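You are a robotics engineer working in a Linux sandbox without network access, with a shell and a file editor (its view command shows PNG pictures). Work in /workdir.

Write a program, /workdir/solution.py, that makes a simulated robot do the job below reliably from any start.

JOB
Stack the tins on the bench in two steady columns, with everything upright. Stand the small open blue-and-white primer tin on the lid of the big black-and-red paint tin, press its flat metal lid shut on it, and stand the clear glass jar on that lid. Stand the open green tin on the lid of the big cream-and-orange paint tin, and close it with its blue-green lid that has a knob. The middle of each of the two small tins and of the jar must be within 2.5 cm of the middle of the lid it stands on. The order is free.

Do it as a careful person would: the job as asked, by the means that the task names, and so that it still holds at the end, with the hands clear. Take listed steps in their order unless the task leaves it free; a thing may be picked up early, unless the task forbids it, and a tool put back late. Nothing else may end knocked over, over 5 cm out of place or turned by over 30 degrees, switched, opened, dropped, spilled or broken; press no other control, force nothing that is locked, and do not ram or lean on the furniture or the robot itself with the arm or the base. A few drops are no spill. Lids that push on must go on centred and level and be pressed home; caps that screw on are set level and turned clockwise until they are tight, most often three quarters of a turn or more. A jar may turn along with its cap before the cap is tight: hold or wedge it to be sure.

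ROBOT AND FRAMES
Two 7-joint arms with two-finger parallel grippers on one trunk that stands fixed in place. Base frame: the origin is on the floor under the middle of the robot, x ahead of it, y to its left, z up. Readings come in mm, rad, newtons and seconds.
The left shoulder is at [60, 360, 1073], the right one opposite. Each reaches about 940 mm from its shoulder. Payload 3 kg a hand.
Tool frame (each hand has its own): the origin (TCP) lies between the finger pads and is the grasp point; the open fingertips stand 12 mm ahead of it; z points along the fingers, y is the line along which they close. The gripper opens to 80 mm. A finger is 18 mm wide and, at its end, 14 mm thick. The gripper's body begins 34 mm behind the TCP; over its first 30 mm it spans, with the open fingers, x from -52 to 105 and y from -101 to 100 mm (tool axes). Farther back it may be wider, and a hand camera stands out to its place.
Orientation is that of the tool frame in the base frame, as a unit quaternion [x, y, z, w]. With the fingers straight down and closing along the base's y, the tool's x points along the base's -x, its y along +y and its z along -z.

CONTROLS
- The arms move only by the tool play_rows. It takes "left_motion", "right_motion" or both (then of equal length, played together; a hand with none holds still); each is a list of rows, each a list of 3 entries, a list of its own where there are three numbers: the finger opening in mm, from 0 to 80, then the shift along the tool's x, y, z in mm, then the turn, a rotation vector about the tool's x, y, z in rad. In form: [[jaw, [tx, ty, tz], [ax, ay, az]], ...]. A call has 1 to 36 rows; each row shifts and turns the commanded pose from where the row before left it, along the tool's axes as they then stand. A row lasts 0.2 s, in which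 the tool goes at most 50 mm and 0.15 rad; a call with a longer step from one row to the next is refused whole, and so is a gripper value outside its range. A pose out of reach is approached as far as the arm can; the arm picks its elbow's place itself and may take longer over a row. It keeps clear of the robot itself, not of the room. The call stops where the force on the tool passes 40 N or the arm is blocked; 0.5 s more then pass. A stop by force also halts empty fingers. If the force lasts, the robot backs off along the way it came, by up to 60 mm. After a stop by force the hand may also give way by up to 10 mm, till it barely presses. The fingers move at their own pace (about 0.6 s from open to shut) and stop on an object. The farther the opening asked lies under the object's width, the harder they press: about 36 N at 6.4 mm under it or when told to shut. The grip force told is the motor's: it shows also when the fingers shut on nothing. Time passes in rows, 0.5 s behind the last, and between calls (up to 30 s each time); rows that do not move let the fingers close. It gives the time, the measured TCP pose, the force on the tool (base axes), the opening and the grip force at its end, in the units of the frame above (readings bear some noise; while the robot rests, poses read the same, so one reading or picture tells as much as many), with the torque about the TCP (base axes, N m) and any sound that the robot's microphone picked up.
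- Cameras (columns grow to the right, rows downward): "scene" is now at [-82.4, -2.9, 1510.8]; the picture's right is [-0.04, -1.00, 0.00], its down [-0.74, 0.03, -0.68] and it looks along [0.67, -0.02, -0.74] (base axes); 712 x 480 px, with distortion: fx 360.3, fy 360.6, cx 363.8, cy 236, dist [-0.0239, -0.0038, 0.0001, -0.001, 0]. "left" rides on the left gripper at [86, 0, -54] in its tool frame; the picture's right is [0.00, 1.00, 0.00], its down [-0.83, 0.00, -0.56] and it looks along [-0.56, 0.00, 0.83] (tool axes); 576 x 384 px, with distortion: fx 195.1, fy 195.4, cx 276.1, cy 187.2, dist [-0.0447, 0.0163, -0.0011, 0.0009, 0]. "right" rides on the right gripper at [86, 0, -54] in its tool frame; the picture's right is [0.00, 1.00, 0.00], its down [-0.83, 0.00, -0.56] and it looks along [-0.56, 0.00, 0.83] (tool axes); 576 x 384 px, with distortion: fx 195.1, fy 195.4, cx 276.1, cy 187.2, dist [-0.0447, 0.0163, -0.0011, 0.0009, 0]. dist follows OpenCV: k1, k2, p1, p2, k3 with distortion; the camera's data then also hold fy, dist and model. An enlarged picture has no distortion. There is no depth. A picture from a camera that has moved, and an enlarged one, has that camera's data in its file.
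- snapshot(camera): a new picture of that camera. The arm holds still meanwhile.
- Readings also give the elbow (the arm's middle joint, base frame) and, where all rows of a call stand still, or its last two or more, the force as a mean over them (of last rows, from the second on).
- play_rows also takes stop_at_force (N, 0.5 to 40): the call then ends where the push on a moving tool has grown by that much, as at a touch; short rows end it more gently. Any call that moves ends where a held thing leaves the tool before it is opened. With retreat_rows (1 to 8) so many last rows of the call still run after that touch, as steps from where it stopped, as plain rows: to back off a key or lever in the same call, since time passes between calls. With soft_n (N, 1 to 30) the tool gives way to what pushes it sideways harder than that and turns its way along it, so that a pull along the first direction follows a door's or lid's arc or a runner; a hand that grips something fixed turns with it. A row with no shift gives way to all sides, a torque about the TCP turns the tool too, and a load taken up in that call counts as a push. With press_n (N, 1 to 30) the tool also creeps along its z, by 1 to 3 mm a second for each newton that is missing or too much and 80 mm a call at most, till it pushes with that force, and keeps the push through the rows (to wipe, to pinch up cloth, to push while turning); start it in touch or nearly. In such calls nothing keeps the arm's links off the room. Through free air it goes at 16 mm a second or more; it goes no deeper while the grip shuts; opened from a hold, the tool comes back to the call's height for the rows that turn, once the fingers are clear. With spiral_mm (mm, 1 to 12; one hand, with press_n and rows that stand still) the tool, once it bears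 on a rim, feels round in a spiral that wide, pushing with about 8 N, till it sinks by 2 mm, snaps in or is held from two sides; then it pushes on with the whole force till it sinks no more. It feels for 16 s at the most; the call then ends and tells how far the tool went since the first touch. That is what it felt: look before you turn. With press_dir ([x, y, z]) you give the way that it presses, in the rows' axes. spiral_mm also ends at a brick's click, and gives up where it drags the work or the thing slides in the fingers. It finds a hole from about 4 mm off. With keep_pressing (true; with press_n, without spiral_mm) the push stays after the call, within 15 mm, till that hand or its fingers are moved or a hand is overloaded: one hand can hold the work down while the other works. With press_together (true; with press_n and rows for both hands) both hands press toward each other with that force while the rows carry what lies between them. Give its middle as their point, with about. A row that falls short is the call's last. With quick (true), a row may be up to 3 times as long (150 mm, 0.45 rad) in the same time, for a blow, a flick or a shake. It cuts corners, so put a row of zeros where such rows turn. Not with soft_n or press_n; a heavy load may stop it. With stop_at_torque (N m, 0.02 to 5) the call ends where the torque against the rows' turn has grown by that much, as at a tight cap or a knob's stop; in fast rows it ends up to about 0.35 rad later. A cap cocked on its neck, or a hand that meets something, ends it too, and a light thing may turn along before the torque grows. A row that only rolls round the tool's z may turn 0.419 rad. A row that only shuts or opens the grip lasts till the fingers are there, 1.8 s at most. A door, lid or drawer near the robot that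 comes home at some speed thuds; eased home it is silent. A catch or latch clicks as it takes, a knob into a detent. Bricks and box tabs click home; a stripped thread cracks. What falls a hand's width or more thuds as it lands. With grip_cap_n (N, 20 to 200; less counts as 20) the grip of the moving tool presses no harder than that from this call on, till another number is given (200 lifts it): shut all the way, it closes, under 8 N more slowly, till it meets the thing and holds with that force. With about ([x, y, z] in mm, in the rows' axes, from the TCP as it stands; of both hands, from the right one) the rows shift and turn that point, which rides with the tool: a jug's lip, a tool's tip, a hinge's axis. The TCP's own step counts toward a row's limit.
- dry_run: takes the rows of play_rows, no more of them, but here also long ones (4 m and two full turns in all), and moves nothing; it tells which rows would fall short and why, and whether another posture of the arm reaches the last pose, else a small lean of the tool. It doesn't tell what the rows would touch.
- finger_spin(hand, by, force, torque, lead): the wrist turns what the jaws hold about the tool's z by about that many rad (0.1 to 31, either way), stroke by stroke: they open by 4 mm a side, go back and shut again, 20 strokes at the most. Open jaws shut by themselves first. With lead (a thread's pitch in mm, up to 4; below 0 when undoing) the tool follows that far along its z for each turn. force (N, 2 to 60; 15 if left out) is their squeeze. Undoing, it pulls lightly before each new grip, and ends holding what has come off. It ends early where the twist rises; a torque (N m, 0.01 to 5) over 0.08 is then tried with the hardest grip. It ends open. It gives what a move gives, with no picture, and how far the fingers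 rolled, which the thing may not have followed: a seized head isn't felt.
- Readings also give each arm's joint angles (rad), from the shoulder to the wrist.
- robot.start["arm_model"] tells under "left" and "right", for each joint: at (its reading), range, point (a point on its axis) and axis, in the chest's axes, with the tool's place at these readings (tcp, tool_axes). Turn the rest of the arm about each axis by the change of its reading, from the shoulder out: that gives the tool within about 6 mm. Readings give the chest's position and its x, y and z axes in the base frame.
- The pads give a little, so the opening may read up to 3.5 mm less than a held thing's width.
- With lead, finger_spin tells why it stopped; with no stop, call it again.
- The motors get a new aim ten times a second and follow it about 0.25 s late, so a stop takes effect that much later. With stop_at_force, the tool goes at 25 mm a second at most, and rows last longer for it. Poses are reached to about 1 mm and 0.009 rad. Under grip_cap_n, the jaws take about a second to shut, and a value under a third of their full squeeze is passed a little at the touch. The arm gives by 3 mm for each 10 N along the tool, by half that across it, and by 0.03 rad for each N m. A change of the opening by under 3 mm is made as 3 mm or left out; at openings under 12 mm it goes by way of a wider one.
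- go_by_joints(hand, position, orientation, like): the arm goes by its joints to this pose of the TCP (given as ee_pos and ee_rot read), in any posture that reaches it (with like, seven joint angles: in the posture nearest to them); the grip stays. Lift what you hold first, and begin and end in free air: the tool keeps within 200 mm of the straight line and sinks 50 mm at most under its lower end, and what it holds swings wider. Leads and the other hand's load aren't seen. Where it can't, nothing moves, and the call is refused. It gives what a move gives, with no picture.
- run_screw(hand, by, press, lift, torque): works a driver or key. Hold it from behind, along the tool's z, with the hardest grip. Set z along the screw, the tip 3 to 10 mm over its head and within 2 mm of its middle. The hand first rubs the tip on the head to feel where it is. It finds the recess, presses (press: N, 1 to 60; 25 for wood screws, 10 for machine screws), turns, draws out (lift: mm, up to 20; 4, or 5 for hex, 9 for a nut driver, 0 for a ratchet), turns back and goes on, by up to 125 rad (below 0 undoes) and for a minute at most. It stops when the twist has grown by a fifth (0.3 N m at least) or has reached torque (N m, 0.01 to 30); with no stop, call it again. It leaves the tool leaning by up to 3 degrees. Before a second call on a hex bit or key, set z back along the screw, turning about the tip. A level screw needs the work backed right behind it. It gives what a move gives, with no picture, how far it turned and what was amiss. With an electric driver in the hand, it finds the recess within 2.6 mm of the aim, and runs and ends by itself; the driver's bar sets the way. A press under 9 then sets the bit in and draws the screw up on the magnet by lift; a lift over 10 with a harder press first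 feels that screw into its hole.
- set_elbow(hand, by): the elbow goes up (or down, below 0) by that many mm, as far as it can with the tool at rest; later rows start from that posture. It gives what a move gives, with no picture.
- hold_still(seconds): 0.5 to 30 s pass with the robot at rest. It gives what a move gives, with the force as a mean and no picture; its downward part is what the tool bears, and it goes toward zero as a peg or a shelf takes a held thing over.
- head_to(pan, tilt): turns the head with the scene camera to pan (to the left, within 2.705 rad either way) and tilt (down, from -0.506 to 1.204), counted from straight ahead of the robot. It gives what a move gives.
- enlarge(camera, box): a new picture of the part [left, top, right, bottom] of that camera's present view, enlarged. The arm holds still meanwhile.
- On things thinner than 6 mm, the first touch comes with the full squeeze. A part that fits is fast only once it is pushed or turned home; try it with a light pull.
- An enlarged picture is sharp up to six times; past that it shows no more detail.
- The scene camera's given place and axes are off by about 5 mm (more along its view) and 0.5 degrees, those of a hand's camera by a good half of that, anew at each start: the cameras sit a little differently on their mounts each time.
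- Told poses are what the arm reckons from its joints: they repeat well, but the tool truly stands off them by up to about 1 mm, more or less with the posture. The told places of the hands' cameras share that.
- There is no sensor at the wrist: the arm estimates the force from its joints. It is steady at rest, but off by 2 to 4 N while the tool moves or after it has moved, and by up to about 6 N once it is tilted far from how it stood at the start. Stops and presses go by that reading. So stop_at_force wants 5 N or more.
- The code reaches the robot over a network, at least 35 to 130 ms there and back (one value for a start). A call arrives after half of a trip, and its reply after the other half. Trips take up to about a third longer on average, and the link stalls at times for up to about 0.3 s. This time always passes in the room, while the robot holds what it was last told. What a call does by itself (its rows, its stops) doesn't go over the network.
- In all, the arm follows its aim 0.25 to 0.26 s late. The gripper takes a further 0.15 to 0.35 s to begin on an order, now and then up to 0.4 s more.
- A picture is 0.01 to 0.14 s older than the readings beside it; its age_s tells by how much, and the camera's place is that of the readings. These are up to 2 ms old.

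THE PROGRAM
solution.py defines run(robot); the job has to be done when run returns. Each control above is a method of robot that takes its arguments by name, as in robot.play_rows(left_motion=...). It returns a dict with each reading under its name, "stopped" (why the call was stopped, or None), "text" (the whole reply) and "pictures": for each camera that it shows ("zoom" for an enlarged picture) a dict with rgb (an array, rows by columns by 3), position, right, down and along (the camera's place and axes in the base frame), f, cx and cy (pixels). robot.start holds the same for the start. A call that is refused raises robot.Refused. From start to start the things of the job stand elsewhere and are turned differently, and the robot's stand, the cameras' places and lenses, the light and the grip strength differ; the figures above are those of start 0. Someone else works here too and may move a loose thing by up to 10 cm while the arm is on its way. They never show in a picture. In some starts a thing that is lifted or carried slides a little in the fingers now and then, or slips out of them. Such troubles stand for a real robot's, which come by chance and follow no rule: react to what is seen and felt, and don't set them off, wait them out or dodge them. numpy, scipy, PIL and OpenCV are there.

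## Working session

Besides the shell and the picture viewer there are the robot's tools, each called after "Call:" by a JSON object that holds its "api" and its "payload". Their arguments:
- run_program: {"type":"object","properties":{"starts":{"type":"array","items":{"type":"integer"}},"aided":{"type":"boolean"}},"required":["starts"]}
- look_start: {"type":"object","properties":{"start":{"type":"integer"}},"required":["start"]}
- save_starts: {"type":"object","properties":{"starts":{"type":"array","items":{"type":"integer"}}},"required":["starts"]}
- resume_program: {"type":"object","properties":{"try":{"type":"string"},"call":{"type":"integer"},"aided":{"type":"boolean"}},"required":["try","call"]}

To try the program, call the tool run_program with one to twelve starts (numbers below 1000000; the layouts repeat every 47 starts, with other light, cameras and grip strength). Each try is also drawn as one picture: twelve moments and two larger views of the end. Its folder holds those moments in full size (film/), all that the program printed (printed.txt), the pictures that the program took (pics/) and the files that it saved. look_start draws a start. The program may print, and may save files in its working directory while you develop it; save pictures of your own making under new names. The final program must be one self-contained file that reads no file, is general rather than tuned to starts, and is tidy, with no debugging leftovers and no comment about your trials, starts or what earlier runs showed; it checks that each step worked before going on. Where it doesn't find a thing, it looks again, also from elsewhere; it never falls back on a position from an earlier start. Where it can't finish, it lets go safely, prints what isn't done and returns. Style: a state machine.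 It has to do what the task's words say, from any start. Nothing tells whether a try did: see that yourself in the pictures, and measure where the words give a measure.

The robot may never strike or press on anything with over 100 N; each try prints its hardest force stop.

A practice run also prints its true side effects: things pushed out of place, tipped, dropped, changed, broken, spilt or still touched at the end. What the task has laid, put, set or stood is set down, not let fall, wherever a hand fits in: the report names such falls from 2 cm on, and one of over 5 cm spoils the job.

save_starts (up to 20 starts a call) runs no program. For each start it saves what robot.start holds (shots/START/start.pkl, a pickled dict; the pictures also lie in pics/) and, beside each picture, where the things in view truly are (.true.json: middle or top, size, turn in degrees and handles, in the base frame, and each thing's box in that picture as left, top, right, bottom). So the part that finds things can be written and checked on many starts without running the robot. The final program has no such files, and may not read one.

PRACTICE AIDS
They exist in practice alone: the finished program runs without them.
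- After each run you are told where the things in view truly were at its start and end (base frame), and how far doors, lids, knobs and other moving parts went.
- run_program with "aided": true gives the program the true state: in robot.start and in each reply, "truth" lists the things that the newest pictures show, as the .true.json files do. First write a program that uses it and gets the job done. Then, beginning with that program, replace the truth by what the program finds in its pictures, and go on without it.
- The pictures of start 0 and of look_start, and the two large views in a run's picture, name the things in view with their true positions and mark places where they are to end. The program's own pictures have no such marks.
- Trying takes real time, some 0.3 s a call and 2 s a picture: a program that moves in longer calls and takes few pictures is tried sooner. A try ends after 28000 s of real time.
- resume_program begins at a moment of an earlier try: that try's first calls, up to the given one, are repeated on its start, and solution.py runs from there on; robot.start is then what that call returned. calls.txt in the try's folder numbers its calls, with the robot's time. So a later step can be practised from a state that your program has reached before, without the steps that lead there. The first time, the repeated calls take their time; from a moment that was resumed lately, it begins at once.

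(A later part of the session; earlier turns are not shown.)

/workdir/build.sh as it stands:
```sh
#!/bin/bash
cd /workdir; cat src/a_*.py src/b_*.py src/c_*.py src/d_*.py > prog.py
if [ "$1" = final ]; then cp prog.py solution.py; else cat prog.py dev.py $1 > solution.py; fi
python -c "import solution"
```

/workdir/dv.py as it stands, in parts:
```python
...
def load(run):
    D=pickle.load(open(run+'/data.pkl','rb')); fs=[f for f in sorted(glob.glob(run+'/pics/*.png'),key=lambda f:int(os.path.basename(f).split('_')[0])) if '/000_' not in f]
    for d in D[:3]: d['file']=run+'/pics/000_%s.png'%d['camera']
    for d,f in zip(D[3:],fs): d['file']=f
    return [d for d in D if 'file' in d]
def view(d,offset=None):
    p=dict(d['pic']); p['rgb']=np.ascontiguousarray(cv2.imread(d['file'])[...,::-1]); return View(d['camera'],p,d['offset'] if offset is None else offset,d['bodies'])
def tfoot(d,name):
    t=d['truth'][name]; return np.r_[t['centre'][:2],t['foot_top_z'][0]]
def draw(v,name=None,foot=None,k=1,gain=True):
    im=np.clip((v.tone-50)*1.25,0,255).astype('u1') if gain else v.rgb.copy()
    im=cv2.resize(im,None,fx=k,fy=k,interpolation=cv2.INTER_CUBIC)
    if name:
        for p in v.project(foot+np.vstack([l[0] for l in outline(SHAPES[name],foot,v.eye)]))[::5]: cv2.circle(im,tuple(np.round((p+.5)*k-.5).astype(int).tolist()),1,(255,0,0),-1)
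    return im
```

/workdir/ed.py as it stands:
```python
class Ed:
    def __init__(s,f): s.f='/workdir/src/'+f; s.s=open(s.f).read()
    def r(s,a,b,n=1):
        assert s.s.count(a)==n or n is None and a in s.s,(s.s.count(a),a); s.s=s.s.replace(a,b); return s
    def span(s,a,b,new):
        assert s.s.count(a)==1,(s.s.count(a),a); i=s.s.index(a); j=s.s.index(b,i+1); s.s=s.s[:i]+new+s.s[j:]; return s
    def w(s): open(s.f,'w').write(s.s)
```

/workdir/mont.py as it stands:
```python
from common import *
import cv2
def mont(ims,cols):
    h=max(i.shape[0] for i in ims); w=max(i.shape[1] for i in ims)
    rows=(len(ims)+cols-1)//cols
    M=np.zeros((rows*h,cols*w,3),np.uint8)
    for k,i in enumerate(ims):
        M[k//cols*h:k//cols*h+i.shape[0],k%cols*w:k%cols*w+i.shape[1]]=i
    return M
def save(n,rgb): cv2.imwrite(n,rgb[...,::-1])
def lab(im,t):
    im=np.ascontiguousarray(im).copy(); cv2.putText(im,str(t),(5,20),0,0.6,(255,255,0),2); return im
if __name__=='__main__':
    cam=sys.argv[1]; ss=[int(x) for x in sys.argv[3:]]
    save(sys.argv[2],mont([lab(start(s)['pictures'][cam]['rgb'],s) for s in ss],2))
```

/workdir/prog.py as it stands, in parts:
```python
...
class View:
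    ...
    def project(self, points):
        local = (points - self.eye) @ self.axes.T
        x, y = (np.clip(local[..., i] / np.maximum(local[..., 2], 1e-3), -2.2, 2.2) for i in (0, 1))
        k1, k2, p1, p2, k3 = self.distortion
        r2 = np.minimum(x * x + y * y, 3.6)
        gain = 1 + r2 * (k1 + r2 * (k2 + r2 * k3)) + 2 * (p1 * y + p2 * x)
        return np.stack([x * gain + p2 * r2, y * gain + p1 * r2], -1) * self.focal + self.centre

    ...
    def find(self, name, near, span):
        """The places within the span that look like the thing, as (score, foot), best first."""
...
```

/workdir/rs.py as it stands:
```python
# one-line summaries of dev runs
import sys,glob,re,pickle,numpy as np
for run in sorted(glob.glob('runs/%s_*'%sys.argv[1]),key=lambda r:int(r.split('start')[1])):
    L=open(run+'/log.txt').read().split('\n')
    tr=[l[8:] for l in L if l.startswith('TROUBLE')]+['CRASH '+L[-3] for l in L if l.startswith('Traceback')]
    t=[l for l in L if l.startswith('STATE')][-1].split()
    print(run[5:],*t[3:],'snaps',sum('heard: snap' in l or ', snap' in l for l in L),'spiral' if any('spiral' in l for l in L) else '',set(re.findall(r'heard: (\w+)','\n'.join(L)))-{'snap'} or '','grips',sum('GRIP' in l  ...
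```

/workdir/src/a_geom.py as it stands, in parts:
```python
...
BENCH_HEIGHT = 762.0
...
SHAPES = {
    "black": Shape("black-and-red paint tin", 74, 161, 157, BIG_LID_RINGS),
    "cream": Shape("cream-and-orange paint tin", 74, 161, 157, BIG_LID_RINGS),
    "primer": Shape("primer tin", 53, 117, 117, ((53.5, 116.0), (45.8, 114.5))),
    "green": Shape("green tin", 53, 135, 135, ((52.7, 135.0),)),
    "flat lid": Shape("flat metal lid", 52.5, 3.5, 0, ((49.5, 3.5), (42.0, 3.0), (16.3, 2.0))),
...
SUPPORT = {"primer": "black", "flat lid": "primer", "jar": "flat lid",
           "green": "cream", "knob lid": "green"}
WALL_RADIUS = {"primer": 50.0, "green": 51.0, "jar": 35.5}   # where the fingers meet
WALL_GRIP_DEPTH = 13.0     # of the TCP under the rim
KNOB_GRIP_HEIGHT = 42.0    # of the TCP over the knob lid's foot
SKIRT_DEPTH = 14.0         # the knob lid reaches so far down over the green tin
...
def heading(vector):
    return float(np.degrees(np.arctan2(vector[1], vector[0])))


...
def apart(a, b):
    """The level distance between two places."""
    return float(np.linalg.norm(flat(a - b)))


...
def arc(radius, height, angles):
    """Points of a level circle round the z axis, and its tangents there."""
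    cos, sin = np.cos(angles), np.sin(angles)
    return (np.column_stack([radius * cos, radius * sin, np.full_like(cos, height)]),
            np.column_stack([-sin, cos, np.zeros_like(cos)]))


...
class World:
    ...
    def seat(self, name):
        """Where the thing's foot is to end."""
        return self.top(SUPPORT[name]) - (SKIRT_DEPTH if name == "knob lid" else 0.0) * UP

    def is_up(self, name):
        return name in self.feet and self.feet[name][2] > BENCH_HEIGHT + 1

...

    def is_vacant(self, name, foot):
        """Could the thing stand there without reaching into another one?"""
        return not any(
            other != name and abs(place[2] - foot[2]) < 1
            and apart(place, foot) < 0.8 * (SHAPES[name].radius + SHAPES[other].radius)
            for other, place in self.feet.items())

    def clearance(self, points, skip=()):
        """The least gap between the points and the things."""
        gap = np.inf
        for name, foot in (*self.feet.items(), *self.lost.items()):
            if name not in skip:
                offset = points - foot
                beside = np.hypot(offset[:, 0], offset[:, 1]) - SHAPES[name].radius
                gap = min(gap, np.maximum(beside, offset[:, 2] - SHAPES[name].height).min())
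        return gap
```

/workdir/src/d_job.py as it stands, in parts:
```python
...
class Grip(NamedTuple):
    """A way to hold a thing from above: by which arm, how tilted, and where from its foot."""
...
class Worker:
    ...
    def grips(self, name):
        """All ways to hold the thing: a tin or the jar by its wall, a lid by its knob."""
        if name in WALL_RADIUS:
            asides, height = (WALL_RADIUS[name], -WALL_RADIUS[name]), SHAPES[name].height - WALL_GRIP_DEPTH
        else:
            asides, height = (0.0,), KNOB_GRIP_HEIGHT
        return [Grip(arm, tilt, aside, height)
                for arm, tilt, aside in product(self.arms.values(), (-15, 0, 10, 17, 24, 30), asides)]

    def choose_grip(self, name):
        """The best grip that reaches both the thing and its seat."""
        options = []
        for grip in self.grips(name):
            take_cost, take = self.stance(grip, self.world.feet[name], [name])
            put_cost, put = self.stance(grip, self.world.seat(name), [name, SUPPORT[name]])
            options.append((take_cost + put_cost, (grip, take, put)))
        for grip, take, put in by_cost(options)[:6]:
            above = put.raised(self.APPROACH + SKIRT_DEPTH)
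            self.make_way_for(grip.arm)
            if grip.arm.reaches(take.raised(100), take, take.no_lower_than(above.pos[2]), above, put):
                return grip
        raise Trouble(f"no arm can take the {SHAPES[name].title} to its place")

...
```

Call:
{"api": "run_program", "payload": {"starts": [7,12,14,17,18,19,20,21], "aided": true}}

```text
start 7: the program ran to its end; ended at 400 s after 237 calls; force stops 0; side effects: none; picture: runs/016_start7/film.png
truly, at the start (base frame, mm): primer tin middle [776.0, 322.0, 820.0], turned -154.0 degrees; lid middle [783.0, 80.0, 921.0], turned -18.0 degrees; lid middle [650.0, 350.0, 764.0], turned -90.0 degrees; brush jar middle [682.0, -114.0, 817.0], turned -156.0 degrees; spacer tin middle [635.0, -304.0, 829.0], turned -162.0 degrees; lid middle [830.0, -174.0, 921.0], turned 85.0 degrees; lid middle [670.0, -450.0, 784.0], turned -90.0 degrees; dial middle [630.0, 110.0, 810.0], turned to 0.0 degrees (shut 0.0, open 355.0); masonry paint tin middle [783.0, 80.0, 840.0], turned -18.0 degrees; setting timer middle [630.0, 110.0, 779.0], turned -90.0 degrees
truly, at the end (base frame, mm): primer tin middle [783.0, 80.0, 981.0], turned -152.0 degrees; lid middle [783.0, 80.0, 921.0], turned -18.0 degrees; lid middle [783.0, 80.0, 1042.0], turned -125.0 degrees; brush jar middle [784.0, 78.0, 1099.0], turned 154.0 degrees; spacer tin middle [834.0, -171.0, 990.0], turned -132.0 degrees; lid middle [830.0, -174.0, 921.0], turned 85.0 degrees; lid middle [834.0, -171.0, 1065.0], turned -68.0 degrees
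truly, parts that move: dial turns from 0 (shut) to 355 (open) degrees: 0 at the start, 0 to 0 on the way, 0 at the end; fixings drawer slides from 0 (shut) to 330 (open) mm: 0 at the start, 0 to 0 on the way, 0 at the end; safety drawer slides from 0 (shut) to 330 (open) mm: 0 at the start, 0 to 0 on the way, 0 at the end
STAND_JAR: the glass jar left the fingers

start 12: the program ran to its end; ended at 363 s after 209 calls; force stops 0; side effects: none; picture: runs/016_start12/film.png
truly, at the start (base frame, mm): primer tin middle [794.0, 378.0, 820.0], turned -24.0 degrees; lid middle [783.0, 115.0, 921.0], turned 17.0 degrees; lid middle [650.0, 400.0, 764.0], turned -90.0 degrees; brush jar middle [618.0, -80.0, 817.0], turned 104.0 degrees; spacer tin middle [649.0, -240.0, 829.0], turned -85.0 degrees; lid middle [830.0, -100.0, 921.0], turned -90.0 degrees; lid middle [670.0, -400.0, 784.0], turned -90.0 degrees; dial middle [630.0, 160.0, 810.0], turned to 0.0 degrees (shut 0.0, open 355.0); setting timer middle [630.0, 160.0, 779.0], turned -90.0 degrees; masonry paint tin middle [783.0, 115.0, 840.0], turned 17.0 degrees; emulsion tin middle [830.0, -100.0, 840.0], turned -90.0 degrees
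truly, at the end (base frame, mm): primer tin middle [784.0, 115.0, 981.0], turned -43.0 degrees; lid middle [783.0, 115.0, 921.0], turned 17.0 degrees; lid middle [784.0, 115.0, 1042.0], turned -127.0 degrees; brush jar middle [783.0, 115.0, 1098.0], turned 145.0 degrees; spacer tin middle [836.0, -101.0, 990.0], turned -102.0 degrees; lid middle [830.0, -100.0, 921.0], turned -90.0 degrees; lid middle [836.0, -101.0, 1066.0], turned -68.0 degrees
truly, parts that move: dial turns from 0 (shut) to 355 (open) degrees: 0 at the start, 0 to 0 on the way, 0 at the end; fixings drawer slides from 0 (shut) to 330 (open) mm: 0 at the start, 0 to 0 on the way, 0 at the end; safety drawer slides from 0 (shut) to 330 (open) mm: 0 at the start, 0 to 0 on the way, 0 at the end

start 14: the program ran to its end; ended at 434 s after 268 calls; force stops 0; side effects: none; picture: runs/016_start14/film.png
truly, at the start (base frame, mm): primer tin middle [657.0, 308.0, 820.0], turned 124.0 degrees; lid middle [640.0, 74.0, 921.0], turned 81.0 degrees; lid middle [500.0, 400.0, 764.0], turned -90.0 degrees; brush jar middle [486.0, 16.0, 817.0], turned -133.0 degrees; spacer tin middle [475.0, -255.0, 829.0], turned 113.0 degrees; lid middle [680.0, -100.0, 921.0], turned -90.0 degrees; lid middle [520.0, -400.0, 784.0], turned -90.0 degrees; dial middle [480.0, 160.0, 810.0], turned to 0.0 degrees (shut 0.0, open 355.0); emulsion tin middle [680.0, -100.0, 840.0], turned -90.0 degrees
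truly, at the end (base frame, mm): primer tin middle [642.0, 73.0, 981.0], turned 98.0 degrees; lid middle [640.0, 74.0, 921.0], turned 81.0 degrees; lid middle [642.0, 73.0, 1042.0], turned -117.0 degrees; brush jar middle [642.0, 71.0, 1098.0], turned -115.0 degrees; spacer tin middle [680.0, -95.0, 990.0], turned 118.0 degrees; lid middle [680.0, -100.0, 921.0], turned -90.0 degrees; lid middle [681.0, -95.0, 1065.0], turned -62.0 degrees
truly, parts that move: dial turns from 0 (shut) to 355 (open) degrees: 0 at the start, 0 to 0 on the way, 0 at the end; fixings drawer slides from 0 (shut) to 330 (open) mm: 0 at the start, 0 to 0 on the way, 0 at the end; safety drawer slides from 0 (shut) to 330 (open) mm: 0 at the start, 0 to 0 on the way, 0 at the end
STAND_PRIMER: the primer tin left the fingers
STAND_GREEN: the green tin left the fingers

start 17: the program ran to its end; ended at 376 s after 231 calls; force stops 0; side effects: none; picture: runs/016_start17/film.png
truly, at the start (base frame, mm): primer tin middle [766.0, 325.0, 820.0], turned -89.0 degrees; lid middle [731.0, 102.0, 921.0], turned -166.0 degrees; lid middle [600.0, 350.0, 764.0], turned -90.0 degrees; brush jar middle [630.0, -138.0, 817.0], turned 2.0 degrees; spacer tin middle [652.0, -307.0, 829.0], turned -67.0 degrees; lid middle [785.0, -119.0, 921.0], turned -14.0 degrees; lid middle [620.0, -450.0, 784.0], turned -90.0 degrees; dial middle [580.0, 110.0, 810.0], turned to 0.0 degrees (shut 0.0, open 355.0); masonry paint tin middle [731.0, 102.0, 840.0], turned -166.0 degrees
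truly, at the end (base frame, mm): primer tin middle [735.0, 100.0, 981.0], turned -111.0 degrees; lid middle [731.0, 102.0, 921.0], turned -166.0 degrees; lid middle [735.0, 100.0, 1042.0], turned -109.0 degrees; brush jar middle [738.0, 98.0, 1098.0], turned -28.0 degrees; spacer tin middle [782.0, -114.0, 990.0], turned -38.0 degrees; lid middle [785.0, -119.0, 921.0], turned -14.0 degrees; lid middle [782.0, -114.0, 1066.0], turned -62.0 degrees
truly, parts that move: dial turns from 0 (shut) to 355 (open) degrees: 0 at the start, 0 to 0 on the way, 0 at the end; fixings drawer slides from 0 (shut) to 330 (open) mm: 0 at the start, 0 to 0 on the way, 0 at the end; safety drawer slides from 0 (shut) to 330 (open) mm: 0 at the start, 0 to 0 on the way, 0 at the end; tiling drawer slides from 0 (shut) to 330 (open) mm: 0 at the start, 0 to 0 on the way, 0 at the end
STAND_PRIMER: the primer tin left the fingers

start 18: the program ran to its end; ended at 360 s after 226 calls; force stops 0; side effects: none; picture: runs/016_start18/film.png
truly, at the start (base frame, mm): primer tin middle [650.0, 577.0, 820.0], turned -9.0 degrees; lid middle [739.0, 164.0, 921.0], turned 103.0 degrees; lid middle [600.0, 450.0, 764.0], turned -90.0 degrees; brush jar middle [607.0, -32.0, 817.0], turned -179.0 degrees; spacer tin middle [622.0, -177.0, 829.0], turned -16.0 degrees; lid middle [780.0, -50.0, 921.0], turned -90.0 degrees; lid middle [620.0, -350.0, 784.0], turned -90.0 degrees; dial middle [580.0, 210.0, 810.0], turned to 0.0 degrees (shut 0.0, open 355.0); emulsion tin middle [780.0, -50.0, 840.0], turned -90.0 degrees; setting timer middle [580.0, 210.0, 779.0], turned -90.0 degrees; masonry paint tin middle [739.0, 164.0, 840.0], turned 103.0 degrees
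truly, at the end (base frame, mm): primer tin middle [743.0, 164.0, 981.0], turned -42.0 degrees; lid middle [739.0, 164.0, 921.0], turned 103.0 degrees; lid middle [743.0, 164.0, 1042.0], turned -124.0 degrees; brush jar middle [745.0, 164.0, 1098.0], turned -153.0 degrees; spacer tin middle [782.0, -45.0, 990.0], turned 16.0 degrees; lid middle [780.0, -50.0, 921.0], turned -90.0 degrees; lid middle [782.0, -45.0, 1066.0], turned -68.0 degrees
truly, parts that move: dial turns from 0 (shut) to 355 (open) degrees: 0 at the start, 0 to 0 on the way, 0 at the end; fixings drawer slides from 0 (shut) to 330 (open) mm: 0 at the start, 0 to 0 on the way, 0 at the end; safety drawer slides from 0 (shut) to 330 (open) mm: 0 at the start, 0 to 0 on the way, 0 at the end; tiling drawer slides from 0 (shut) to 330 (open) mm: 0 at the start, 0 to 0 on the way, 0 at the end

start 19: the program ran to its end; ended at 353 s after 210 calls; force stops 0; side effects: none; picture: runs/016_start19/film.png
truly, at the start (base frame, mm): primer tin middle [784.0, 309.0, 820.0], turned 125.0 degrees; lid middle [760.0, 50.0, 921.0], turned -90.0 degrees; lid middle [600.0, 350.0, 764.0], turned -90.0 degrees; brush jar middle [598.0, -27.0, 817.0], turned 15.0 degrees; spacer tin middle [577.0, -276.0, 829.0], turned -87.0 degrees; lid middle [725.0, -267.0, 921.0], turned 175.0 degrees; lid middle [620.0, -450.0, 784.0], turned -90.0 degrees; emulsion tin middle [725.0, -267.0, 840.0], turned 175.0 degrees; dial middle [580.0, 110.0, 810.0], turned to 0.0 degrees (shut 0.0, open 355.0); setting timer middle [580.0, 110.0, 779.0], turned -90.0 degrees
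truly, at the end (base frame, mm): primer tin middle [760.0, 49.0, 981.0], turned 121.0 degrees; lid middle [760.0, 50.0, 921.0], turned -90.0 degrees; lid middle [760.0, 49.0, 1042.0], turned -116.0 degrees; brush jar middle [762.0, 47.0, 1098.0], turned -2.0 degrees; spacer tin middle [727.0, -268.0, 990.0], turned -86.0 degrees; lid middle [725.0, -267.0, 921.0], turned 175.0 degrees; lid middle [727.0, -267.0, 1065.0], turned -72.0 degrees
truly, parts that move: dial turns from 0 (shut) to 355 (open) degrees: 0 at the start, 0 to 0 on the way, 0 at the end; fixings drawer slides from 0 (shut) to 330 (open) mm: 0 at the start, 0 to 0 on the way, 0 at the end; safety drawer slides from 0 (shut) to 330 (open) mm: 0 at the start, 0 to 0 on the way, 0 at the end

start 20: the program ran to its end; ended at 369 s after 223 calls; force stops 0; side effects: none; picture: runs/016_start20/film.png
truly, at the start (base frame, mm): primer tin middle [547.0, 328.0, 820.0], turned 166.0 degrees; lid middle [584.0, 173.0, 921.0], turned 93.0 degrees; lid middle [450.0, 450.0, 764.0], turned -90.0 degrees; brush jar middle [458.0, -106.0, 817.0], turned -75.0 degrees; spacer tin middle [591.0, -204.0, 829.0], turned -163.0 degrees; lid middle [630.0, -50.0, 921.0], turned -90.0 degrees; lid middle [470.0, -350.0, 784.0], turned -90.0 degrees; emulsion tin middle [630.0, -50.0, 840.0], turned -90.0 degrees; masonry paint tin middle [584.0, 173.0, 840.0], turned 93.0 degrees; dial middle [430.0, 210.0, 810.0], turned to 0.0 degrees (shut 0.0, open 355.0)
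truly, at the end (base frame, mm): primer tin middle [585.0, 172.0, 981.0], turned 150.0 degrees; lid middle [584.0, 173.0, 921.0], turned 93.0 degrees; lid middle [585.0, 172.0, 1042.0], turned -115.0 degrees; brush jar middle [593.0, 167.0, 1099.0], turned -45.0 degrees; spacer tin middle [631.0, -46.0, 990.0], turned -153.0 degrees; lid middle [630.0, -50.0, 921.0], turned -90.0 degrees; lid middle [631.0, -46.0, 1065.0], turned -63.0 degrees
truly, parts that move: dial turns from 0 (shut) to 355 (open) degrees: 0 at the start, 0 to 0 on the way, 0 at the end; fixings drawer slides from 0 (shut) to 330 (open) mm: 0 at the start, 0 to 0 on the way, 0 at the end; safety drawer slides from 0 (shut) to 330 (open) mm: 0 at the start, 0 to 0 on the way, 0 at the end

start 21: the program ran to its end; ended at 368 s after 229 calls; force stops 0; side effects: none; picture: runs/016_start21/film.png
truly, at the start (base frame, mm): primer tin middle [804.0, 305.0, 820.0], turned 29.0 degrees; lid middle [786.0, 133.0, 921.0], turned -96.0 degrees; lid middle [650.0, 400.0, 764.0], turned -90.0 degrees; brush jar middle [618.0, -10.0, 817.0], turned 46.0 degrees; spacer tin middle [657.0, -177.0, 829.0], turned 176.0 degrees; lid middle [824.0, -130.0, 921.0], turned -95.0 degrees; lid middle [670.0, -400.0, 784.0], turned -90.0 degrees; dial middle [630.0, 160.0, 810.0], turned to 0.0 degrees (shut 0.0, open 355.0); emulsion tin middle [824.0, -130.0, 840.0], turned -95.0 degrees; setting timer middle [630.0, 160.0, 779.0], turned -90.0 degrees; masonry paint tin middle [786.0, 133.0, 840.0], turned -96.0 degrees
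truly, at the end (base frame, mm): primer tin middle [786.0, 135.0, 981.0], turned 15.0 degrees; lid middle [786.0, 133.0, 921.0], turned -96.0 degrees; lid middle [786.0, 135.0, 1042.0], turned -124.0 degrees; brush jar middle [789.0, 138.0, 1098.0], turned 90.0 degrees; spacer tin middle [822.0, -132.0, 990.0], turned -164.0 degrees; lid middle [824.0, -130.0, 921.0], turned -95.0 degrees; lid middle [822.0, -132.0, 1066.0], turned -69.0 degrees
truly, parts that move: dial turns from 0 (shut) to 355 (open) degrees: 0 at the start, 0 to 0 on the way, 0 at the end; fixings drawer slides from 0 (shut) to 330 (open) mm: 0 at the start, 0 to 0 on the way, 0 at the end; safety drawer slides from 0 (shut) to 330 (open) mm: 0 at the start, 0 to 0 on the way, 0 at the end
```

```bash
cd /workdir && cp prog.py old/prog_v016.py; python rs.py 016; for r in 016_start7 016_start14 016_start17 015_start7 015_start17; do grep -v 'find ' runs/$r/log.txt | grep -B5 'TROUBLE.*left the' | grep -E 'TRUE|left the tool' | sed "s/ q \[[^]]*\]//; s/^ *//; s/ F .* w / w /; s/ (.*//" | cut -c1-120; echo; done; python t20.py 'runs/01[6]_*' | grep -v -E 'glance|timer' | cut -c1-150
```

```text
016_start7 t=394 rss=195 sys=1 cpu 15 snaps 2   grips 5 maxtilt 14 | stand_jar the glass jar left the fingers
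016_start12 t=356 rss=188 sys=1 cpu 14 snaps 2   grips 4 maxtilt 14 | 
016_start14 t=427 rss=192 sys=1 cpu 16 snaps 2  {'thud'} grips 7 maxtilt 15 | stand_primer the primer tin left the fingers ; stand_green the green tin left the fingers
016_start17 t=370 rss=197 sys=1 cpu 15 snaps 2   grips 5 maxtilt 13 | stand_primer the primer tin left the fingers
016_start18 t=354 rss=187 sys=1 cpu 15 snaps 2   grips 5 maxtilt 14 | 
016_start19 t=346 rss=188 sys=1 cpu 14 snaps 2   grips 4 maxtilt 14 | 
016_start20 t=363 rss=187 sys=1 cpu 14 snaps 2   grips 5 maxtilt 15 | 
016_start21 t=361 rss=188 sys=1 cpu 15 snaps 2   grips 5 maxtilt 14 | 
TRUE jar [682.0, -114.0, 817.0] -> [685.0, -116.0, 817.0] tilt 0 [762.0, 873.0]
TRUE jar [685.0, -116.0, 817.0] -> [685.0, -117.0, 832.0] tilt 1 [775.0, 888.0]
#197 335.3 l play 23  [663.1, -143.2, 1043.7] w 0.0 33.1 stopped in row 13
TRUE jar [685.0, -117.0, 832.0] -> [636.0, -208.0, 823.0] tilt 10 [760.0, 886.0]

TRUE primer [657.0, 308.0, 820.0] -> [656.0, 315.0, 838.0] tilt 8 [769.0, 906.0]
#55 76.2 l play 15  [660.8, 359.5, 1011.0] w 0.0 17.5 stopped in row 10
TRUE primer [657.0, 315.0, 838.0] -> [656.0, 364.0, 820.0] tilt 0 [762.0, 879.0]
TRUE green [478.0, -252.0, 830.0] -> [474.0, -239.0, 840.0] tilt 12 [761.0, 919.0]
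TRUE green [474.0, -239.0, 840.0] -> [476.0, -253.0, 848.0] tilt 0 [780.0, 916.0]
#154 255.0 r play 14  [462.7, -204.4, 1003.7] w 0.0 17.3 stopped in row 8
TRUE green [476.0, -253.0, 848.0] -> [434.0, -178.0, 838.0] tilt 11 [758.0, 918.0]

TRUE primer [766.0, 325.0, 820.0] -> [766.0, 327.0, 843.0] tilt 2 [783.0, 904.0]
#55 71.7 l play 15  [768.4, 377.1, 969.0] w 0.0 26.8 stopped in row 8
TRUE primer [766.0, 327.0, 843.0] -> [764.0, 398.0, 820.0] tilt 0 [762.0, 879.0]

TRUE knob lid [670.0, -450.0, 784.0] -> [670.0, -450.0, 809.0] tilt 0 [787.0, 830.0]
#157 285.1 r play 24  [670.1, -450.9, 887.2] w 0.0 31.2 stopped in row 7
TRUE knob lid [670.0, -450.0, 808.0] -> [685.0, -457.0, 784.0] tilt 0 [762.0, 806.0]

#53 69.0 l play 3  [769.1, 375.9, 893.1] w 0.0 26.9 stopped in row 3
TRUE primer [766.0, 326.0, 820.0] -> [766.0, 329.0, 820.0] tilt 0 [762.0, 879.0]
TRUE primer [766.0, 329.0, 820.0] -> [766.0, 333.0, 820.0] tilt 0 [762.0, 879.0]

black    head        8 T 0.00(19#1) 0.00(20#1) 0.82(21#1) med 0.83 err 4.4 F 0.20(19#1) 0.19(17#1) 0.18(14#1)
black    hand       10 T 0.78(7#43) 0.86(18#46) 0.89(21#43) med 0.90 err 1.0 F 0.21(17#43) 0.21(17#43) 0.21(17#65)
cream    head        8 T 0.00(20#2) 0.65(21#2) 0.67(19#2) med 0.87 err 7.0 F 0.22(7#2) 0.20(17#2) 0.19(19#2)
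cream    hand       10 T 0.80(19#120) 0.85(7#120) 0.91(17#142) med 0.93 err 1.4 F 0.20(18#124) 0.20(14#142) 0.20(14#164)
primer   head       10 T 0.00(20#3) 0.71(19#3) 0.75(18#12) med 0.82 err 5.1 F 0.37(20#3) 0.35(12#3) 0.33(14#60)
primer   hand       10 T 0.83(7#47) 0.87(12#47) 0.89(20#47) med 0.93 err 1.3 F 0.26(7#47) 0.22(21#47) 0.22(19#47)
primer   hand   up   8 T 0.79(7#65) 0.85(18#69) 0.86(12#65) med 0.88 err 1.2 F 0.30(18#69) 0.30(21#65) 0.29(12#65)
green    head        9 T 0.00(20#4) 0.92(17#4) 0.94(19#4) med 0.97 err 5.6 F 0.44(7#4) 0.42(14#160) 0.32(19#4)
green    hand       12 T 0.90(18#133) 0.92(14#168) 0.92(20#124) med 0.94 err 1.6 F 0.26(18#132) 0.24(18#128) 0.23(14#168)
green    hand   up  16 T 0.88(18#159) 0.89(17#164) 0.89(18#163) med 0.93 err 1.8 F 0.40(14#186) 0.35(19#146) 0.29(18#159)
flat lid head        8 T 0.00(19#5) 0.70(21#5) 0.77(17#5) med 0.82 err 5.5 F 0.16(21#5) 0.15(19#5) 0.14(12#5)
flat lid hand       25 T 0.83(7#81) 0.86(7#75) 0.89(19#81) med 0.95 err 1.4 F 0.17(17#97) 0.16(21#68) 0.15(14#90)
flat lid hand   up  20 T 0.84(7#181) 0.85(7#208) 0.85(7#108) med 0.91 err 1.4 F 0.33(21#114) 0.32(20#108) 0.31(17#130)
knob lid head        8 T 0.75(20#6) 0.77(14#6) 0.81(21#6) med 0.82 err 8.3 F 0.31(14#6) 0.31(12#6) 0.29(7#6)
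knob lid hand        8 T 0.80(21#156) 0.81(7#148) 0.82(12#150) med 0.86 err 1.4 F 0.16(20#150) 0.12(21#156) 0.12(18#167)
knob lid hand   up   8 T 0.59(12#171) 0.61(17#193) 0.64(18#188) med 0.65 err 1.9 F 0.34(14#215) 0.32(17#193) 0.31(12#171)
jar      head        9 T 0.58(18#10) 0.60(20#9) 0.62(7#204) med 0.64 err 7.6 F 0.21(21#9) 0.14(21#9) 0.12(7#204)
jar      head   up   1 T 0.46(7#235) med 0.46 err 8.9 F 0.13(7#235) 0.06(7#235) 0.01(7#235)
jar      hand       20 T 0.35(19#189) 0.39(14#237) 0.40(7#216) med 0.53 err 2.5 F 0.29(20#192) 0.27(20#191) 0.27(12#188)
jar      hand   up   8 T 0.21(7#234) 0.25(7#233) 0.28(19#207) med 0.43 err 3.9 F 0.49(20#220) 0.27(17#228) 0.27(18#223)
```

```bash
cd /workdir && cat > t24.py <<'E'
from dv import *
ims=[]
for run,n,name in(('runs/016_start7',47,'primer'),('runs/016_start20',220,'jar')):
    for d in load(run):
        if d['n']==n:
            v=view(d); t=tfoot(d,name); im=draw(v)
            if name=='primer':
              for h,c in((70,(255,0,0)),(80,(0,255,0)),(90,(0,0,255))):
                for p in v.project(t+arc(51.5,h,np.linspace(-.7,.7,14)+np.radians(heading(t-v.eye)))[0]): cv2.circle(im,tuple(p.round().astype(int).tolist()),1,c,-1)
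            else:
                F=v.find('jar',d['finds'][0][1],130); print([(round(s,2),(f-t).round()) for s,f in F]); im=draw(v,'jar',[f for s,f in F if apart(f,t)>30][0])
            ims.append(im)
save('v/a.png',mont(ims,2))
E
python t24.py
```

```text
[(0.49, array([-60.,  27.,  -0.])), (0.45, array([ 3., -3., -0.])), (0.44, array([ 2., -2., -0.])), (0.16, array([-57., -68.,  -0.])), (0.07, array([67., 91., -0.]))]
```

View /workdir/v/a.png

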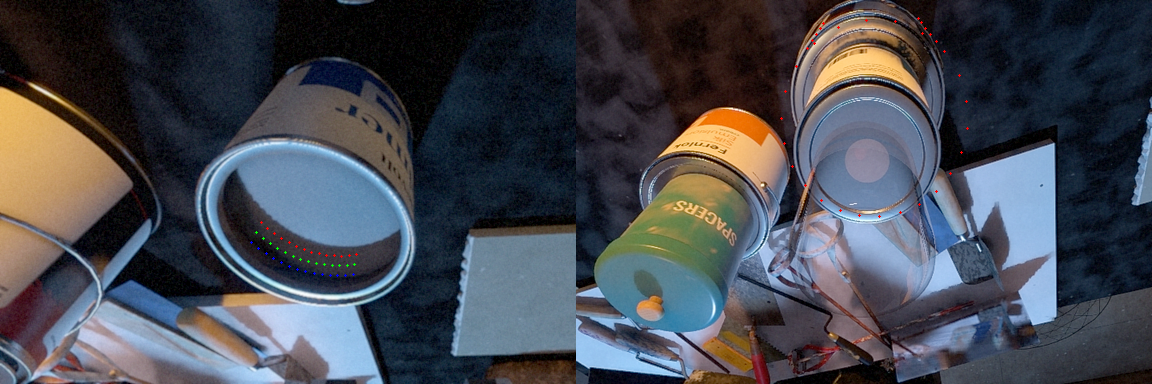

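```bash
cd /workdir && python - <<'E'
from ed import Ed
e=Ed('a_geom.py')
e.span('    def is_vacant(self','    def clearance(self','''    def can_stand(self, name, foot):
        """Could the thing stand there: well on its support, or on the bench and clear of the others?"""
        if foot[2] > BENCH_HEIGHT + 1 and SUPPORT[name] in self.feet:
            return apart(foot, self.seat(name)) < 0.6 * SHAPES[SUPPORT[name]].radius
        return all(other == name or self.is_up(other)
                   or apart(place, foot) > 0.8 * (SHAPES[name].radius + SHAPES[other].radius)
                   for other, place in self.feet.items())

''')
e.r('''WALL_GRIP_DEPTH = 13.0     # of the TCP under the rim
''','''# For each tilt of the hand, how deep the TCP can go under a rim with the palm still above it.
WALL_GRIP_DEPTHS = {-15: 19.0, 0: 23.0, 10: 21.0, 17: 18.0, 24: 15.0, 30: 13.0}
''')
e.w()
Ed('c_arm.py').r('is_vacant','can_stand').w()
e=Ed('d_job.py').r('is_vacant','can_stand')
e.span('        if name in WALL_RADIUS:','    def choose_grip','''        ways = list(product(self.arms.values(), WALL_GRIP_DEPTHS))
        if name not in WALL_RADIUS:
            return [Grip(arm, tilt, 0, KNOB_GRIP_HEIGHT) for arm, tilt in ways]
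        return [Grip(arm, tilt, side * WALL_RADIUS[name], SHAPES[name].height - WALL_GRIP_DEPTHS[tilt])
                for arm, tilt in ways for side in (1, -1)]

''')
e.w()
E
./build.sh; grep -h GRIP runs/01[56]*/log.txt | sed 's/,.*//' | sort | uniq -c | awk '{printf "%s; ", $0}' | tr -s ' '
```

```text
 8 GRIP green right (10; 6 GRIP green right (17; 4 GRIP green right (24; 4 GRIP green right (30; 6 GRIP jar left (10; 4 GRIP jar left (17; 6 GRIP jar left (24; 5 GRIP jar left (30; 5 GRIP knob lid right (10; 1 GRIP knob lid right (17; 4 GRIP knob lid right (24; 8 GRIP knob lid right (30; 15 GRIP primer left (10; 8 GRIP primer left (17; 1 GRIP primer left (24; 
```

Call:
{"api": "run_program", "payload": {"starts": [4,7,14,15,17,22,23,24], "aided": true}}

```text
start 4: the program ran to its end; ended at 409 s after 244 calls; force stops 0; side effects: none; picture: runs/017_start4/film.png
truly, at the start (base frame, mm): primer tin middle [604.0, 206.0, 820.0], turned 21.0 degrees; lid middle [593.0, 42.0, 921.0], turned -84.0 degrees; lid middle [450.0, 350.0, 764.0], turned -90.0 degrees; brush jar middle [457.0, -227.0, 817.0], turned 109.0 degrees; spacer tin middle [600.0, -309.0, 829.0], turned -95.0 degrees; lid middle [630.0, -150.0, 921.0], turned -90.0 degrees; lid middle [470.0, -450.0, 784.0], turned -90.0 degrees; dial middle [430.0, 110.0, 810.0], turned to 0.0 degrees (shut 0.0, open 355.0); masonry paint tin middle [593.0, 42.0, 840.0], turned -84.0 degrees; setting timer middle [430.0, 110.0, 779.0], turned -90.0 degrees; emulsion tin middle [630.0, -150.0, 840.0], turned -90.0 degrees
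truly, at the end (base frame, mm): primer tin middle [594.0, 42.0, 981.0], turned 7.0 degrees; lid middle [593.0, 42.0, 921.0], turned -84.0 degrees; lid middle [594.0, 42.0, 1042.0], turned -122.0 degrees; brush jar middle [596.0, 41.0, 1098.0], turned 126.0 degrees; spacer tin middle [629.0, -146.0, 990.0], turned -82.0 degrees; lid middle [630.0, -150.0, 921.0], turned -90.0 degrees; lid middle [629.0, -146.0, 1065.0], turned -68.0 degrees
truly, parts that move: dial turns from 0 (shut) to 355 (open) degrees: 0 at the start, 0 to 0 on the way, 0 at the end; fixings drawer slides from 0 (shut) to 330 (open) mm: 0 at the start, 0 to 0 on the way, 0 at the end; safety drawer slides from 0 (shut) to 330 (open) mm: 0 at the start, 0 to 0 on the way, 0 at the end; tiling drawer slides from 0 (shut) to 330 (open) mm: 0 at the start, 0 to 0 on the way, 0 at the end
CAP_GREEN: the lid with the knob left the fingers

start 7: the program ran to its end; ended at 362 s after 209 calls; force stops 0; side effects: none; picture: runs/017_start7/film.png
truly, at the start (base frame, mm): primer tin middle [776.0, 322.0, 820.0], turned -154.0 degrees; lid middle [783.0, 80.0, 921.0], turned -18.0 degrees; lid middle [650.0, 350.0, 764.0], turned -90.0 degrees; brush jar middle [682.0, -114.0, 817.0], turned -156.0 degrees; spacer tin middle [635.0, -304.0, 829.0], turned -162.0 degrees; lid middle [830.0, -174.0, 921.0], turned 85.0 degrees; lid middle [670.0, -450.0, 784.0], turned -90.0 degrees; dial middle [630.0, 110.0, 810.0], turned to 0.0 degrees (shut 0.0, open 355.0); masonry paint tin middle [783.0, 80.0, 840.0], turned -18.0 degrees; setting timer middle [630.0, 110.0, 779.0], turned -90.0 degrees
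truly, at the end (base frame, mm): primer tin middle [783.0, 80.0, 981.0], turned -149.0 degrees; lid middle [783.0, 80.0, 921.0], turned -18.0 degrees; lid middle [783.0, 80.0, 1042.0], turned -123.0 degrees; brush jar middle [783.0, 79.0, 1098.0], turned -167.0 degrees; spacer tin middle [836.0, -172.0, 990.0], turned -131.0 degrees; lid middle [830.0, -174.0, 921.0], turned 85.0 degrees; lid middle [836.0, -172.0, 1065.0], turned -68.0 degrees
truly, parts that move: dial turns from 0 (shut) to 355 (open) degrees: 0 at the start, 0 to 0 on the way, 0 at the end; fixings drawer slides from 0 (shut) to 330 (open) mm: 0 at the start, 0 to 0 on the way, 0 at the end; safety drawer slides from 0 (shut) to 330 (open) mm: 0 at the start, 0 to 0 on the way, 0 at the end

start 14: the program ran to its end; ended at 365 s after 209 calls; force stops 0; side effects: none; picture: runs/017_start14/film.png
truly, at the start (base frame, mm): primer tin middle [657.0, 308.0, 820.0], turned 124.0 degrees; lid middle [640.0, 74.0, 921.0], turned 81.0 degrees; lid middle [500.0, 400.0, 764.0], turned -90.0 degrees; brush jar middle [486.0, 16.0, 817.0], turned -133.0 degrees; spacer tin middle [475.0, -255.0, 829.0], turned 113.0 degrees; lid middle [680.0, -100.0, 921.0], turned -90.0 degrees; lid middle [520.0, -400.0, 784.0], turned -90.0 degrees; dial middle [480.0, 160.0, 810.0], turned to 0.0 degrees (shut 0.0, open 355.0); emulsion tin middle [680.0, -100.0, 840.0], turned -90.0 degrees
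truly, at the end (base frame, mm): primer tin middle [640.0, 74.0, 981.0], turned 101.0 degrees; lid middle [640.0, 74.0, 921.0], turned 81.0 degrees; lid middle [640.0, 74.0, 1042.0], turned -113.0 degrees; brush jar middle [639.0, 73.0, 1098.0], turned -143.0 degrees; spacer tin middle [685.0, -96.0, 990.0], turned 125.0 degrees; lid middle [680.0, -100.0, 921.0], turned -90.0 degrees; lid middle [685.0, -96.0, 1065.0], turned -63.0 degrees
truly, parts that move: dial turns from 0 (shut) to 355 (open) degrees: 0 at the start, 0 to 0 on the way, 0 at the end; fixings drawer slides from 0 (shut) to 330 (open) mm: 0 at the start, 0 to 0 on the way, 0 at the end; safety drawer slides from 0 (shut) to 330 (open) mm: 0 at the start, 0 to 0 on the way, 0 at the end

start 15: the program ran to its end; ended at 376 s after 220 calls; force stops 0; side effects: none; picture: runs/017_start15/film.png
truly, at the start (base frame, mm): primer tin middle [793.0, 299.0, 820.0], turned 143.0 degrees; lid middle [769.0, 125.0, 921.0], turned 168.0 degrees; lid middle [650.0, 450.0, 764.0], turned -90.0 degrees; brush jar middle [601.0, -214.0, 817.0], turned -6.0 degrees; spacer tin middle [628.0, -67.0, 829.0], turned 60.0 degrees; lid middle [830.0, -50.0, 921.0], turned -90.0 degrees; lid middle [670.0, -350.0, 784.0], turned -90.0 degrees; dial middle [630.0, 210.0, 810.0], turned to 0.0 degrees (shut 0.0, open 355.0); setting timer middle [630.0, 210.0, 779.0], turned -90.0 degrees
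truly, at the end (base frame, mm): primer tin middle [770.0, 127.0, 981.0], turned 148.0 degrees; lid middle [769.0, 125.0, 921.0], turned 168.0 degrees; lid middle [770.0, 127.0, 1042.0], turned -129.0 degrees; brush jar middle [773.0, 127.0, 1098.0], turned 27.0 degrees; spacer tin middle [833.0, -49.0, 990.0], turned 69.0 degrees; lid middle [830.0, -50.0, 921.0], turned -90.0 degrees; lid middle [833.0, -49.0, 1066.0], turned -129.0 degrees
truly, parts that move: dial turns from 0 (shut) to 355 (open) degrees: 0 at the start, 0 to 0 on the way, 0 at the end; fixings drawer slides from 0 (shut) to 330 (open) mm: 0 at the start, 0 to 0 on the way, 0 at the end; safety drawer slides from 0 (shut) to 330 (open) mm: 0 at the start, 0 to 0 on the way, 0 at the end

start 17: the program ran to its end; ended at 375 s after 230 calls; force stops 0; side effects: none; picture: runs/017_start17/film.png
truly, at the start (base frame, mm): primer tin middle [766.0, 325.0, 820.0], turned -89.0 degrees; lid middle [731.0, 102.0, 921.0], turned -166.0 degrees; lid middle [600.0, 350.0, 764.0], turned -90.0 degrees; brush jar middle [630.0, -138.0, 817.0], turned 2.0 degrees; spacer tin middle [652.0, -307.0, 829.0], turned -67.0 degrees; lid middle [785.0, -119.0, 921.0], turned -14.0 degrees; lid middle [620.0, -450.0, 784.0], turned -90.0 degrees; dial middle [580.0, 110.0, 810.0], turned to 0.0 degrees (shut 0.0, open 355.0); masonry paint tin middle [731.0, 102.0, 840.0], turned -166.0 degrees
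truly, at the end (base frame, mm): primer tin middle [733.0, 100.0, 981.0], turned -106.0 degrees; lid middle [731.0, 102.0, 921.0], turned -166.0 degrees; lid middle [733.0, 100.0, 1042.0], turned -112.0 degrees; brush jar middle [738.0, 98.0, 1098.0], turned -9.0 degrees; spacer tin middle [784.0, -115.0, 990.0], turned -40.0 degrees; lid middle [785.0, -119.0, 921.0], turned -14.0 degrees; lid middle [784.0, -115.0, 1066.0], turned -62.0 degrees
truly, parts that move: dial turns from 0 (shut) to 355 (open) degrees: 0 at the start, 0 to 0 on the way, 0 at the end; fixings drawer slides from 0 (shut) to 330 (open) mm: 0 at the start, 0 to 0 on the way, 0 at the end; safety drawer slides from 0 (shut) to 330 (open) mm: 0 at the start, 0 to 0 on the way, 0 at the end

start 22: the program ran to its end; ended at 362 s after 217 calls; force stops 0; side effects: none; picture: runs/017_start22/film.png
truly, at the start (base frame, mm): primer tin middle [782.0, 498.0, 820.0], turned -84.0 degrees; lid middle [755.0, 109.0, 921.0], turned -4.0 degrees; lid middle [650.0, 400.0, 764.0], turned -90.0 degrees; brush jar middle [631.0, -102.0, 817.0], turned 65.0 degrees; spacer tin middle [650.0, -252.0, 829.0], turned -166.0 degrees; lid middle [799.0, -77.0, 921.0], turned -160.0 degrees; lid middle [670.0, -400.0, 784.0], turned -90.0 degrees; dial middle [630.0, 160.0, 810.0], turned to 0.0 degrees (shut 0.0, open 355.0); setting timer middle [630.0, 160.0, 779.0], turned -90.0 degrees
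truly, at the end (base frame, mm): primer tin middle [756.0, 112.0, 981.0], turned -117.0 degrees; lid middle [755.0, 109.0, 921.0], turned -4.0 degrees; lid middle [756.0, 112.0, 1042.0], turned -128.0 degrees; brush jar middle [756.0, 110.0, 1098.0], turned 58.0 degrees; spacer tin middle [803.0, -75.0, 990.0], turned -178.0 degrees; lid middle [799.0, -77.0, 921.0], turned -160.0 degrees; lid middle [803.0, -75.0, 1065.0], turned -66.0 degrees
truly, parts that move: dial turns from 0 (shut) to 355 (open) degrees: 0 at the start, 0 to 0 on the way, 0 at the end; fixings drawer slides from 0 (shut) to 330 (open) mm: 0 at the start, 0 to 0 on the way, 0 at the end; safety drawer slides from 0 (shut) to 330 (open) mm: 0 at the start, 0 to 0 on the way, 0 at the end; tiling drawer slides from 0 (shut) to 330 (open) mm: 0 at the start, 0 to 0 on the way, 0 at the end

start 23: the program ran to its end; ended at 364 s after 216 calls; force stops 0; side effects: none; picture: runs/017_start23/film.png
truly, at the start (base frame, mm): primer tin middle [740.0, 300.0, 820.0], turned 160.0 degrees; lid middle [760.0, 100.0, 921.0], turned -90.0 degrees; lid middle [600.0, 400.0, 764.0], turned -90.0 degrees; brush jar middle [555.0, -23.0, 817.0], turned 107.0 degrees; spacer tin middle [579.0, -254.0, 829.0], turned -86.0 degrees; lid middle [774.0, -90.0, 921.0], turned -167.0 degrees; lid middle [620.0, -400.0, 784.0], turned -90.0 degrees; dial middle [580.0, 160.0, 810.0], turned to 0.0 degrees (shut 0.0, open 355.0); setting timer middle [580.0, 160.0, 779.0], turned -90.0 degrees; emulsion tin middle [774.0, -90.0, 840.0], turned -167.0 degrees; masonry paint tin middle [760.0, 100.0, 840.0], turned -90.0 degrees
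truly, at the end (base frame, mm): primer tin middle [761.0, 100.0, 981.0], turned 166.0 degrees; lid middle [760.0, 100.0, 921.0], turned -90.0 degrees; lid middle [761.0, 100.0, 1042.0], turned -119.0 degrees; brush jar middle [764.0, 98.0, 1099.0], turned 99.0 degrees; spacer tin middle [771.0, -87.0, 990.0], turned -59.0 degrees; lid middle [774.0, -90.0, 921.0], turned -167.0 degrees; lid middle [772.0, -87.0, 1065.0], turned -65.0 degrees
truly, parts that move: dial turns from 0 (shut) to 355 (open) degrees: 0 at the start, 0 to 0 on the way, 0 at the end; fixings drawer slides from 0 (shut) to 330 (open) mm: 0 at the start, 0 to 0 on the way, 0 at the end; safety drawer slides from 0 (shut) to 330 (open) mm: 0 at the start, 0 to 0 on the way, 0 at the end

start 24: the program ran to its end; ended at 358 s after 213 calls; force stops 0; side effects: none; picture: runs/017_start24/film.png
truly, at the start (base frame, mm): primer tin middle [844.0, 349.0, 820.0], turned -68.0 degrees; lid middle [810.0, 100.0, 921.0], turned -90.0 degrees; lid middle [650.0, 400.0, 764.0], turned -90.0 degrees; brush jar middle [675.0, 70.0, 817.0], turned 106.0 degrees; spacer tin middle [646.0, -217.0, 829.0], turned -79.0 degrees; lid middle [813.0, -91.0, 921.0], turned 179.0 degrees; lid middle [670.0, -400.0, 784.0], turned -90.0 degrees; dial middle [630.0, 160.0, 810.0], turned to 0.0 degrees (shut 0.0, open 355.0)
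truly, at the end (base frame, mm): primer tin middle [813.0, 100.0, 981.0], turned -65.0 degrees; lid middle [810.0, 100.0, 921.0], turned -90.0 degrees; lid middle [813.0, 100.0, 1042.0], turned -126.0 degrees; brush jar middle [813.0, 100.0, 1098.0], turned 64.0 degrees; spacer tin middle [815.0, -92.0, 990.0], turned -53.0 degrees; lid middle [813.0, -91.0, 921.0], turned 179.0 degrees; lid middle [815.0, -92.0, 1066.0], turned -67.0 degrees
truly, parts that move: dial turns from 0 (shut) to 355 (open) degrees: 0 at the start, 0 to 0 on the way, 0 at the end; fixings drawer slides from 0 (shut) to 330 (open) mm: 0 at the start, 0 to 0 on the way, 0 at the end; safety drawer slides from 0 (shut) to 330 (open) mm: 0 at the start, 0 to 0 on the way, 0 at the end
```

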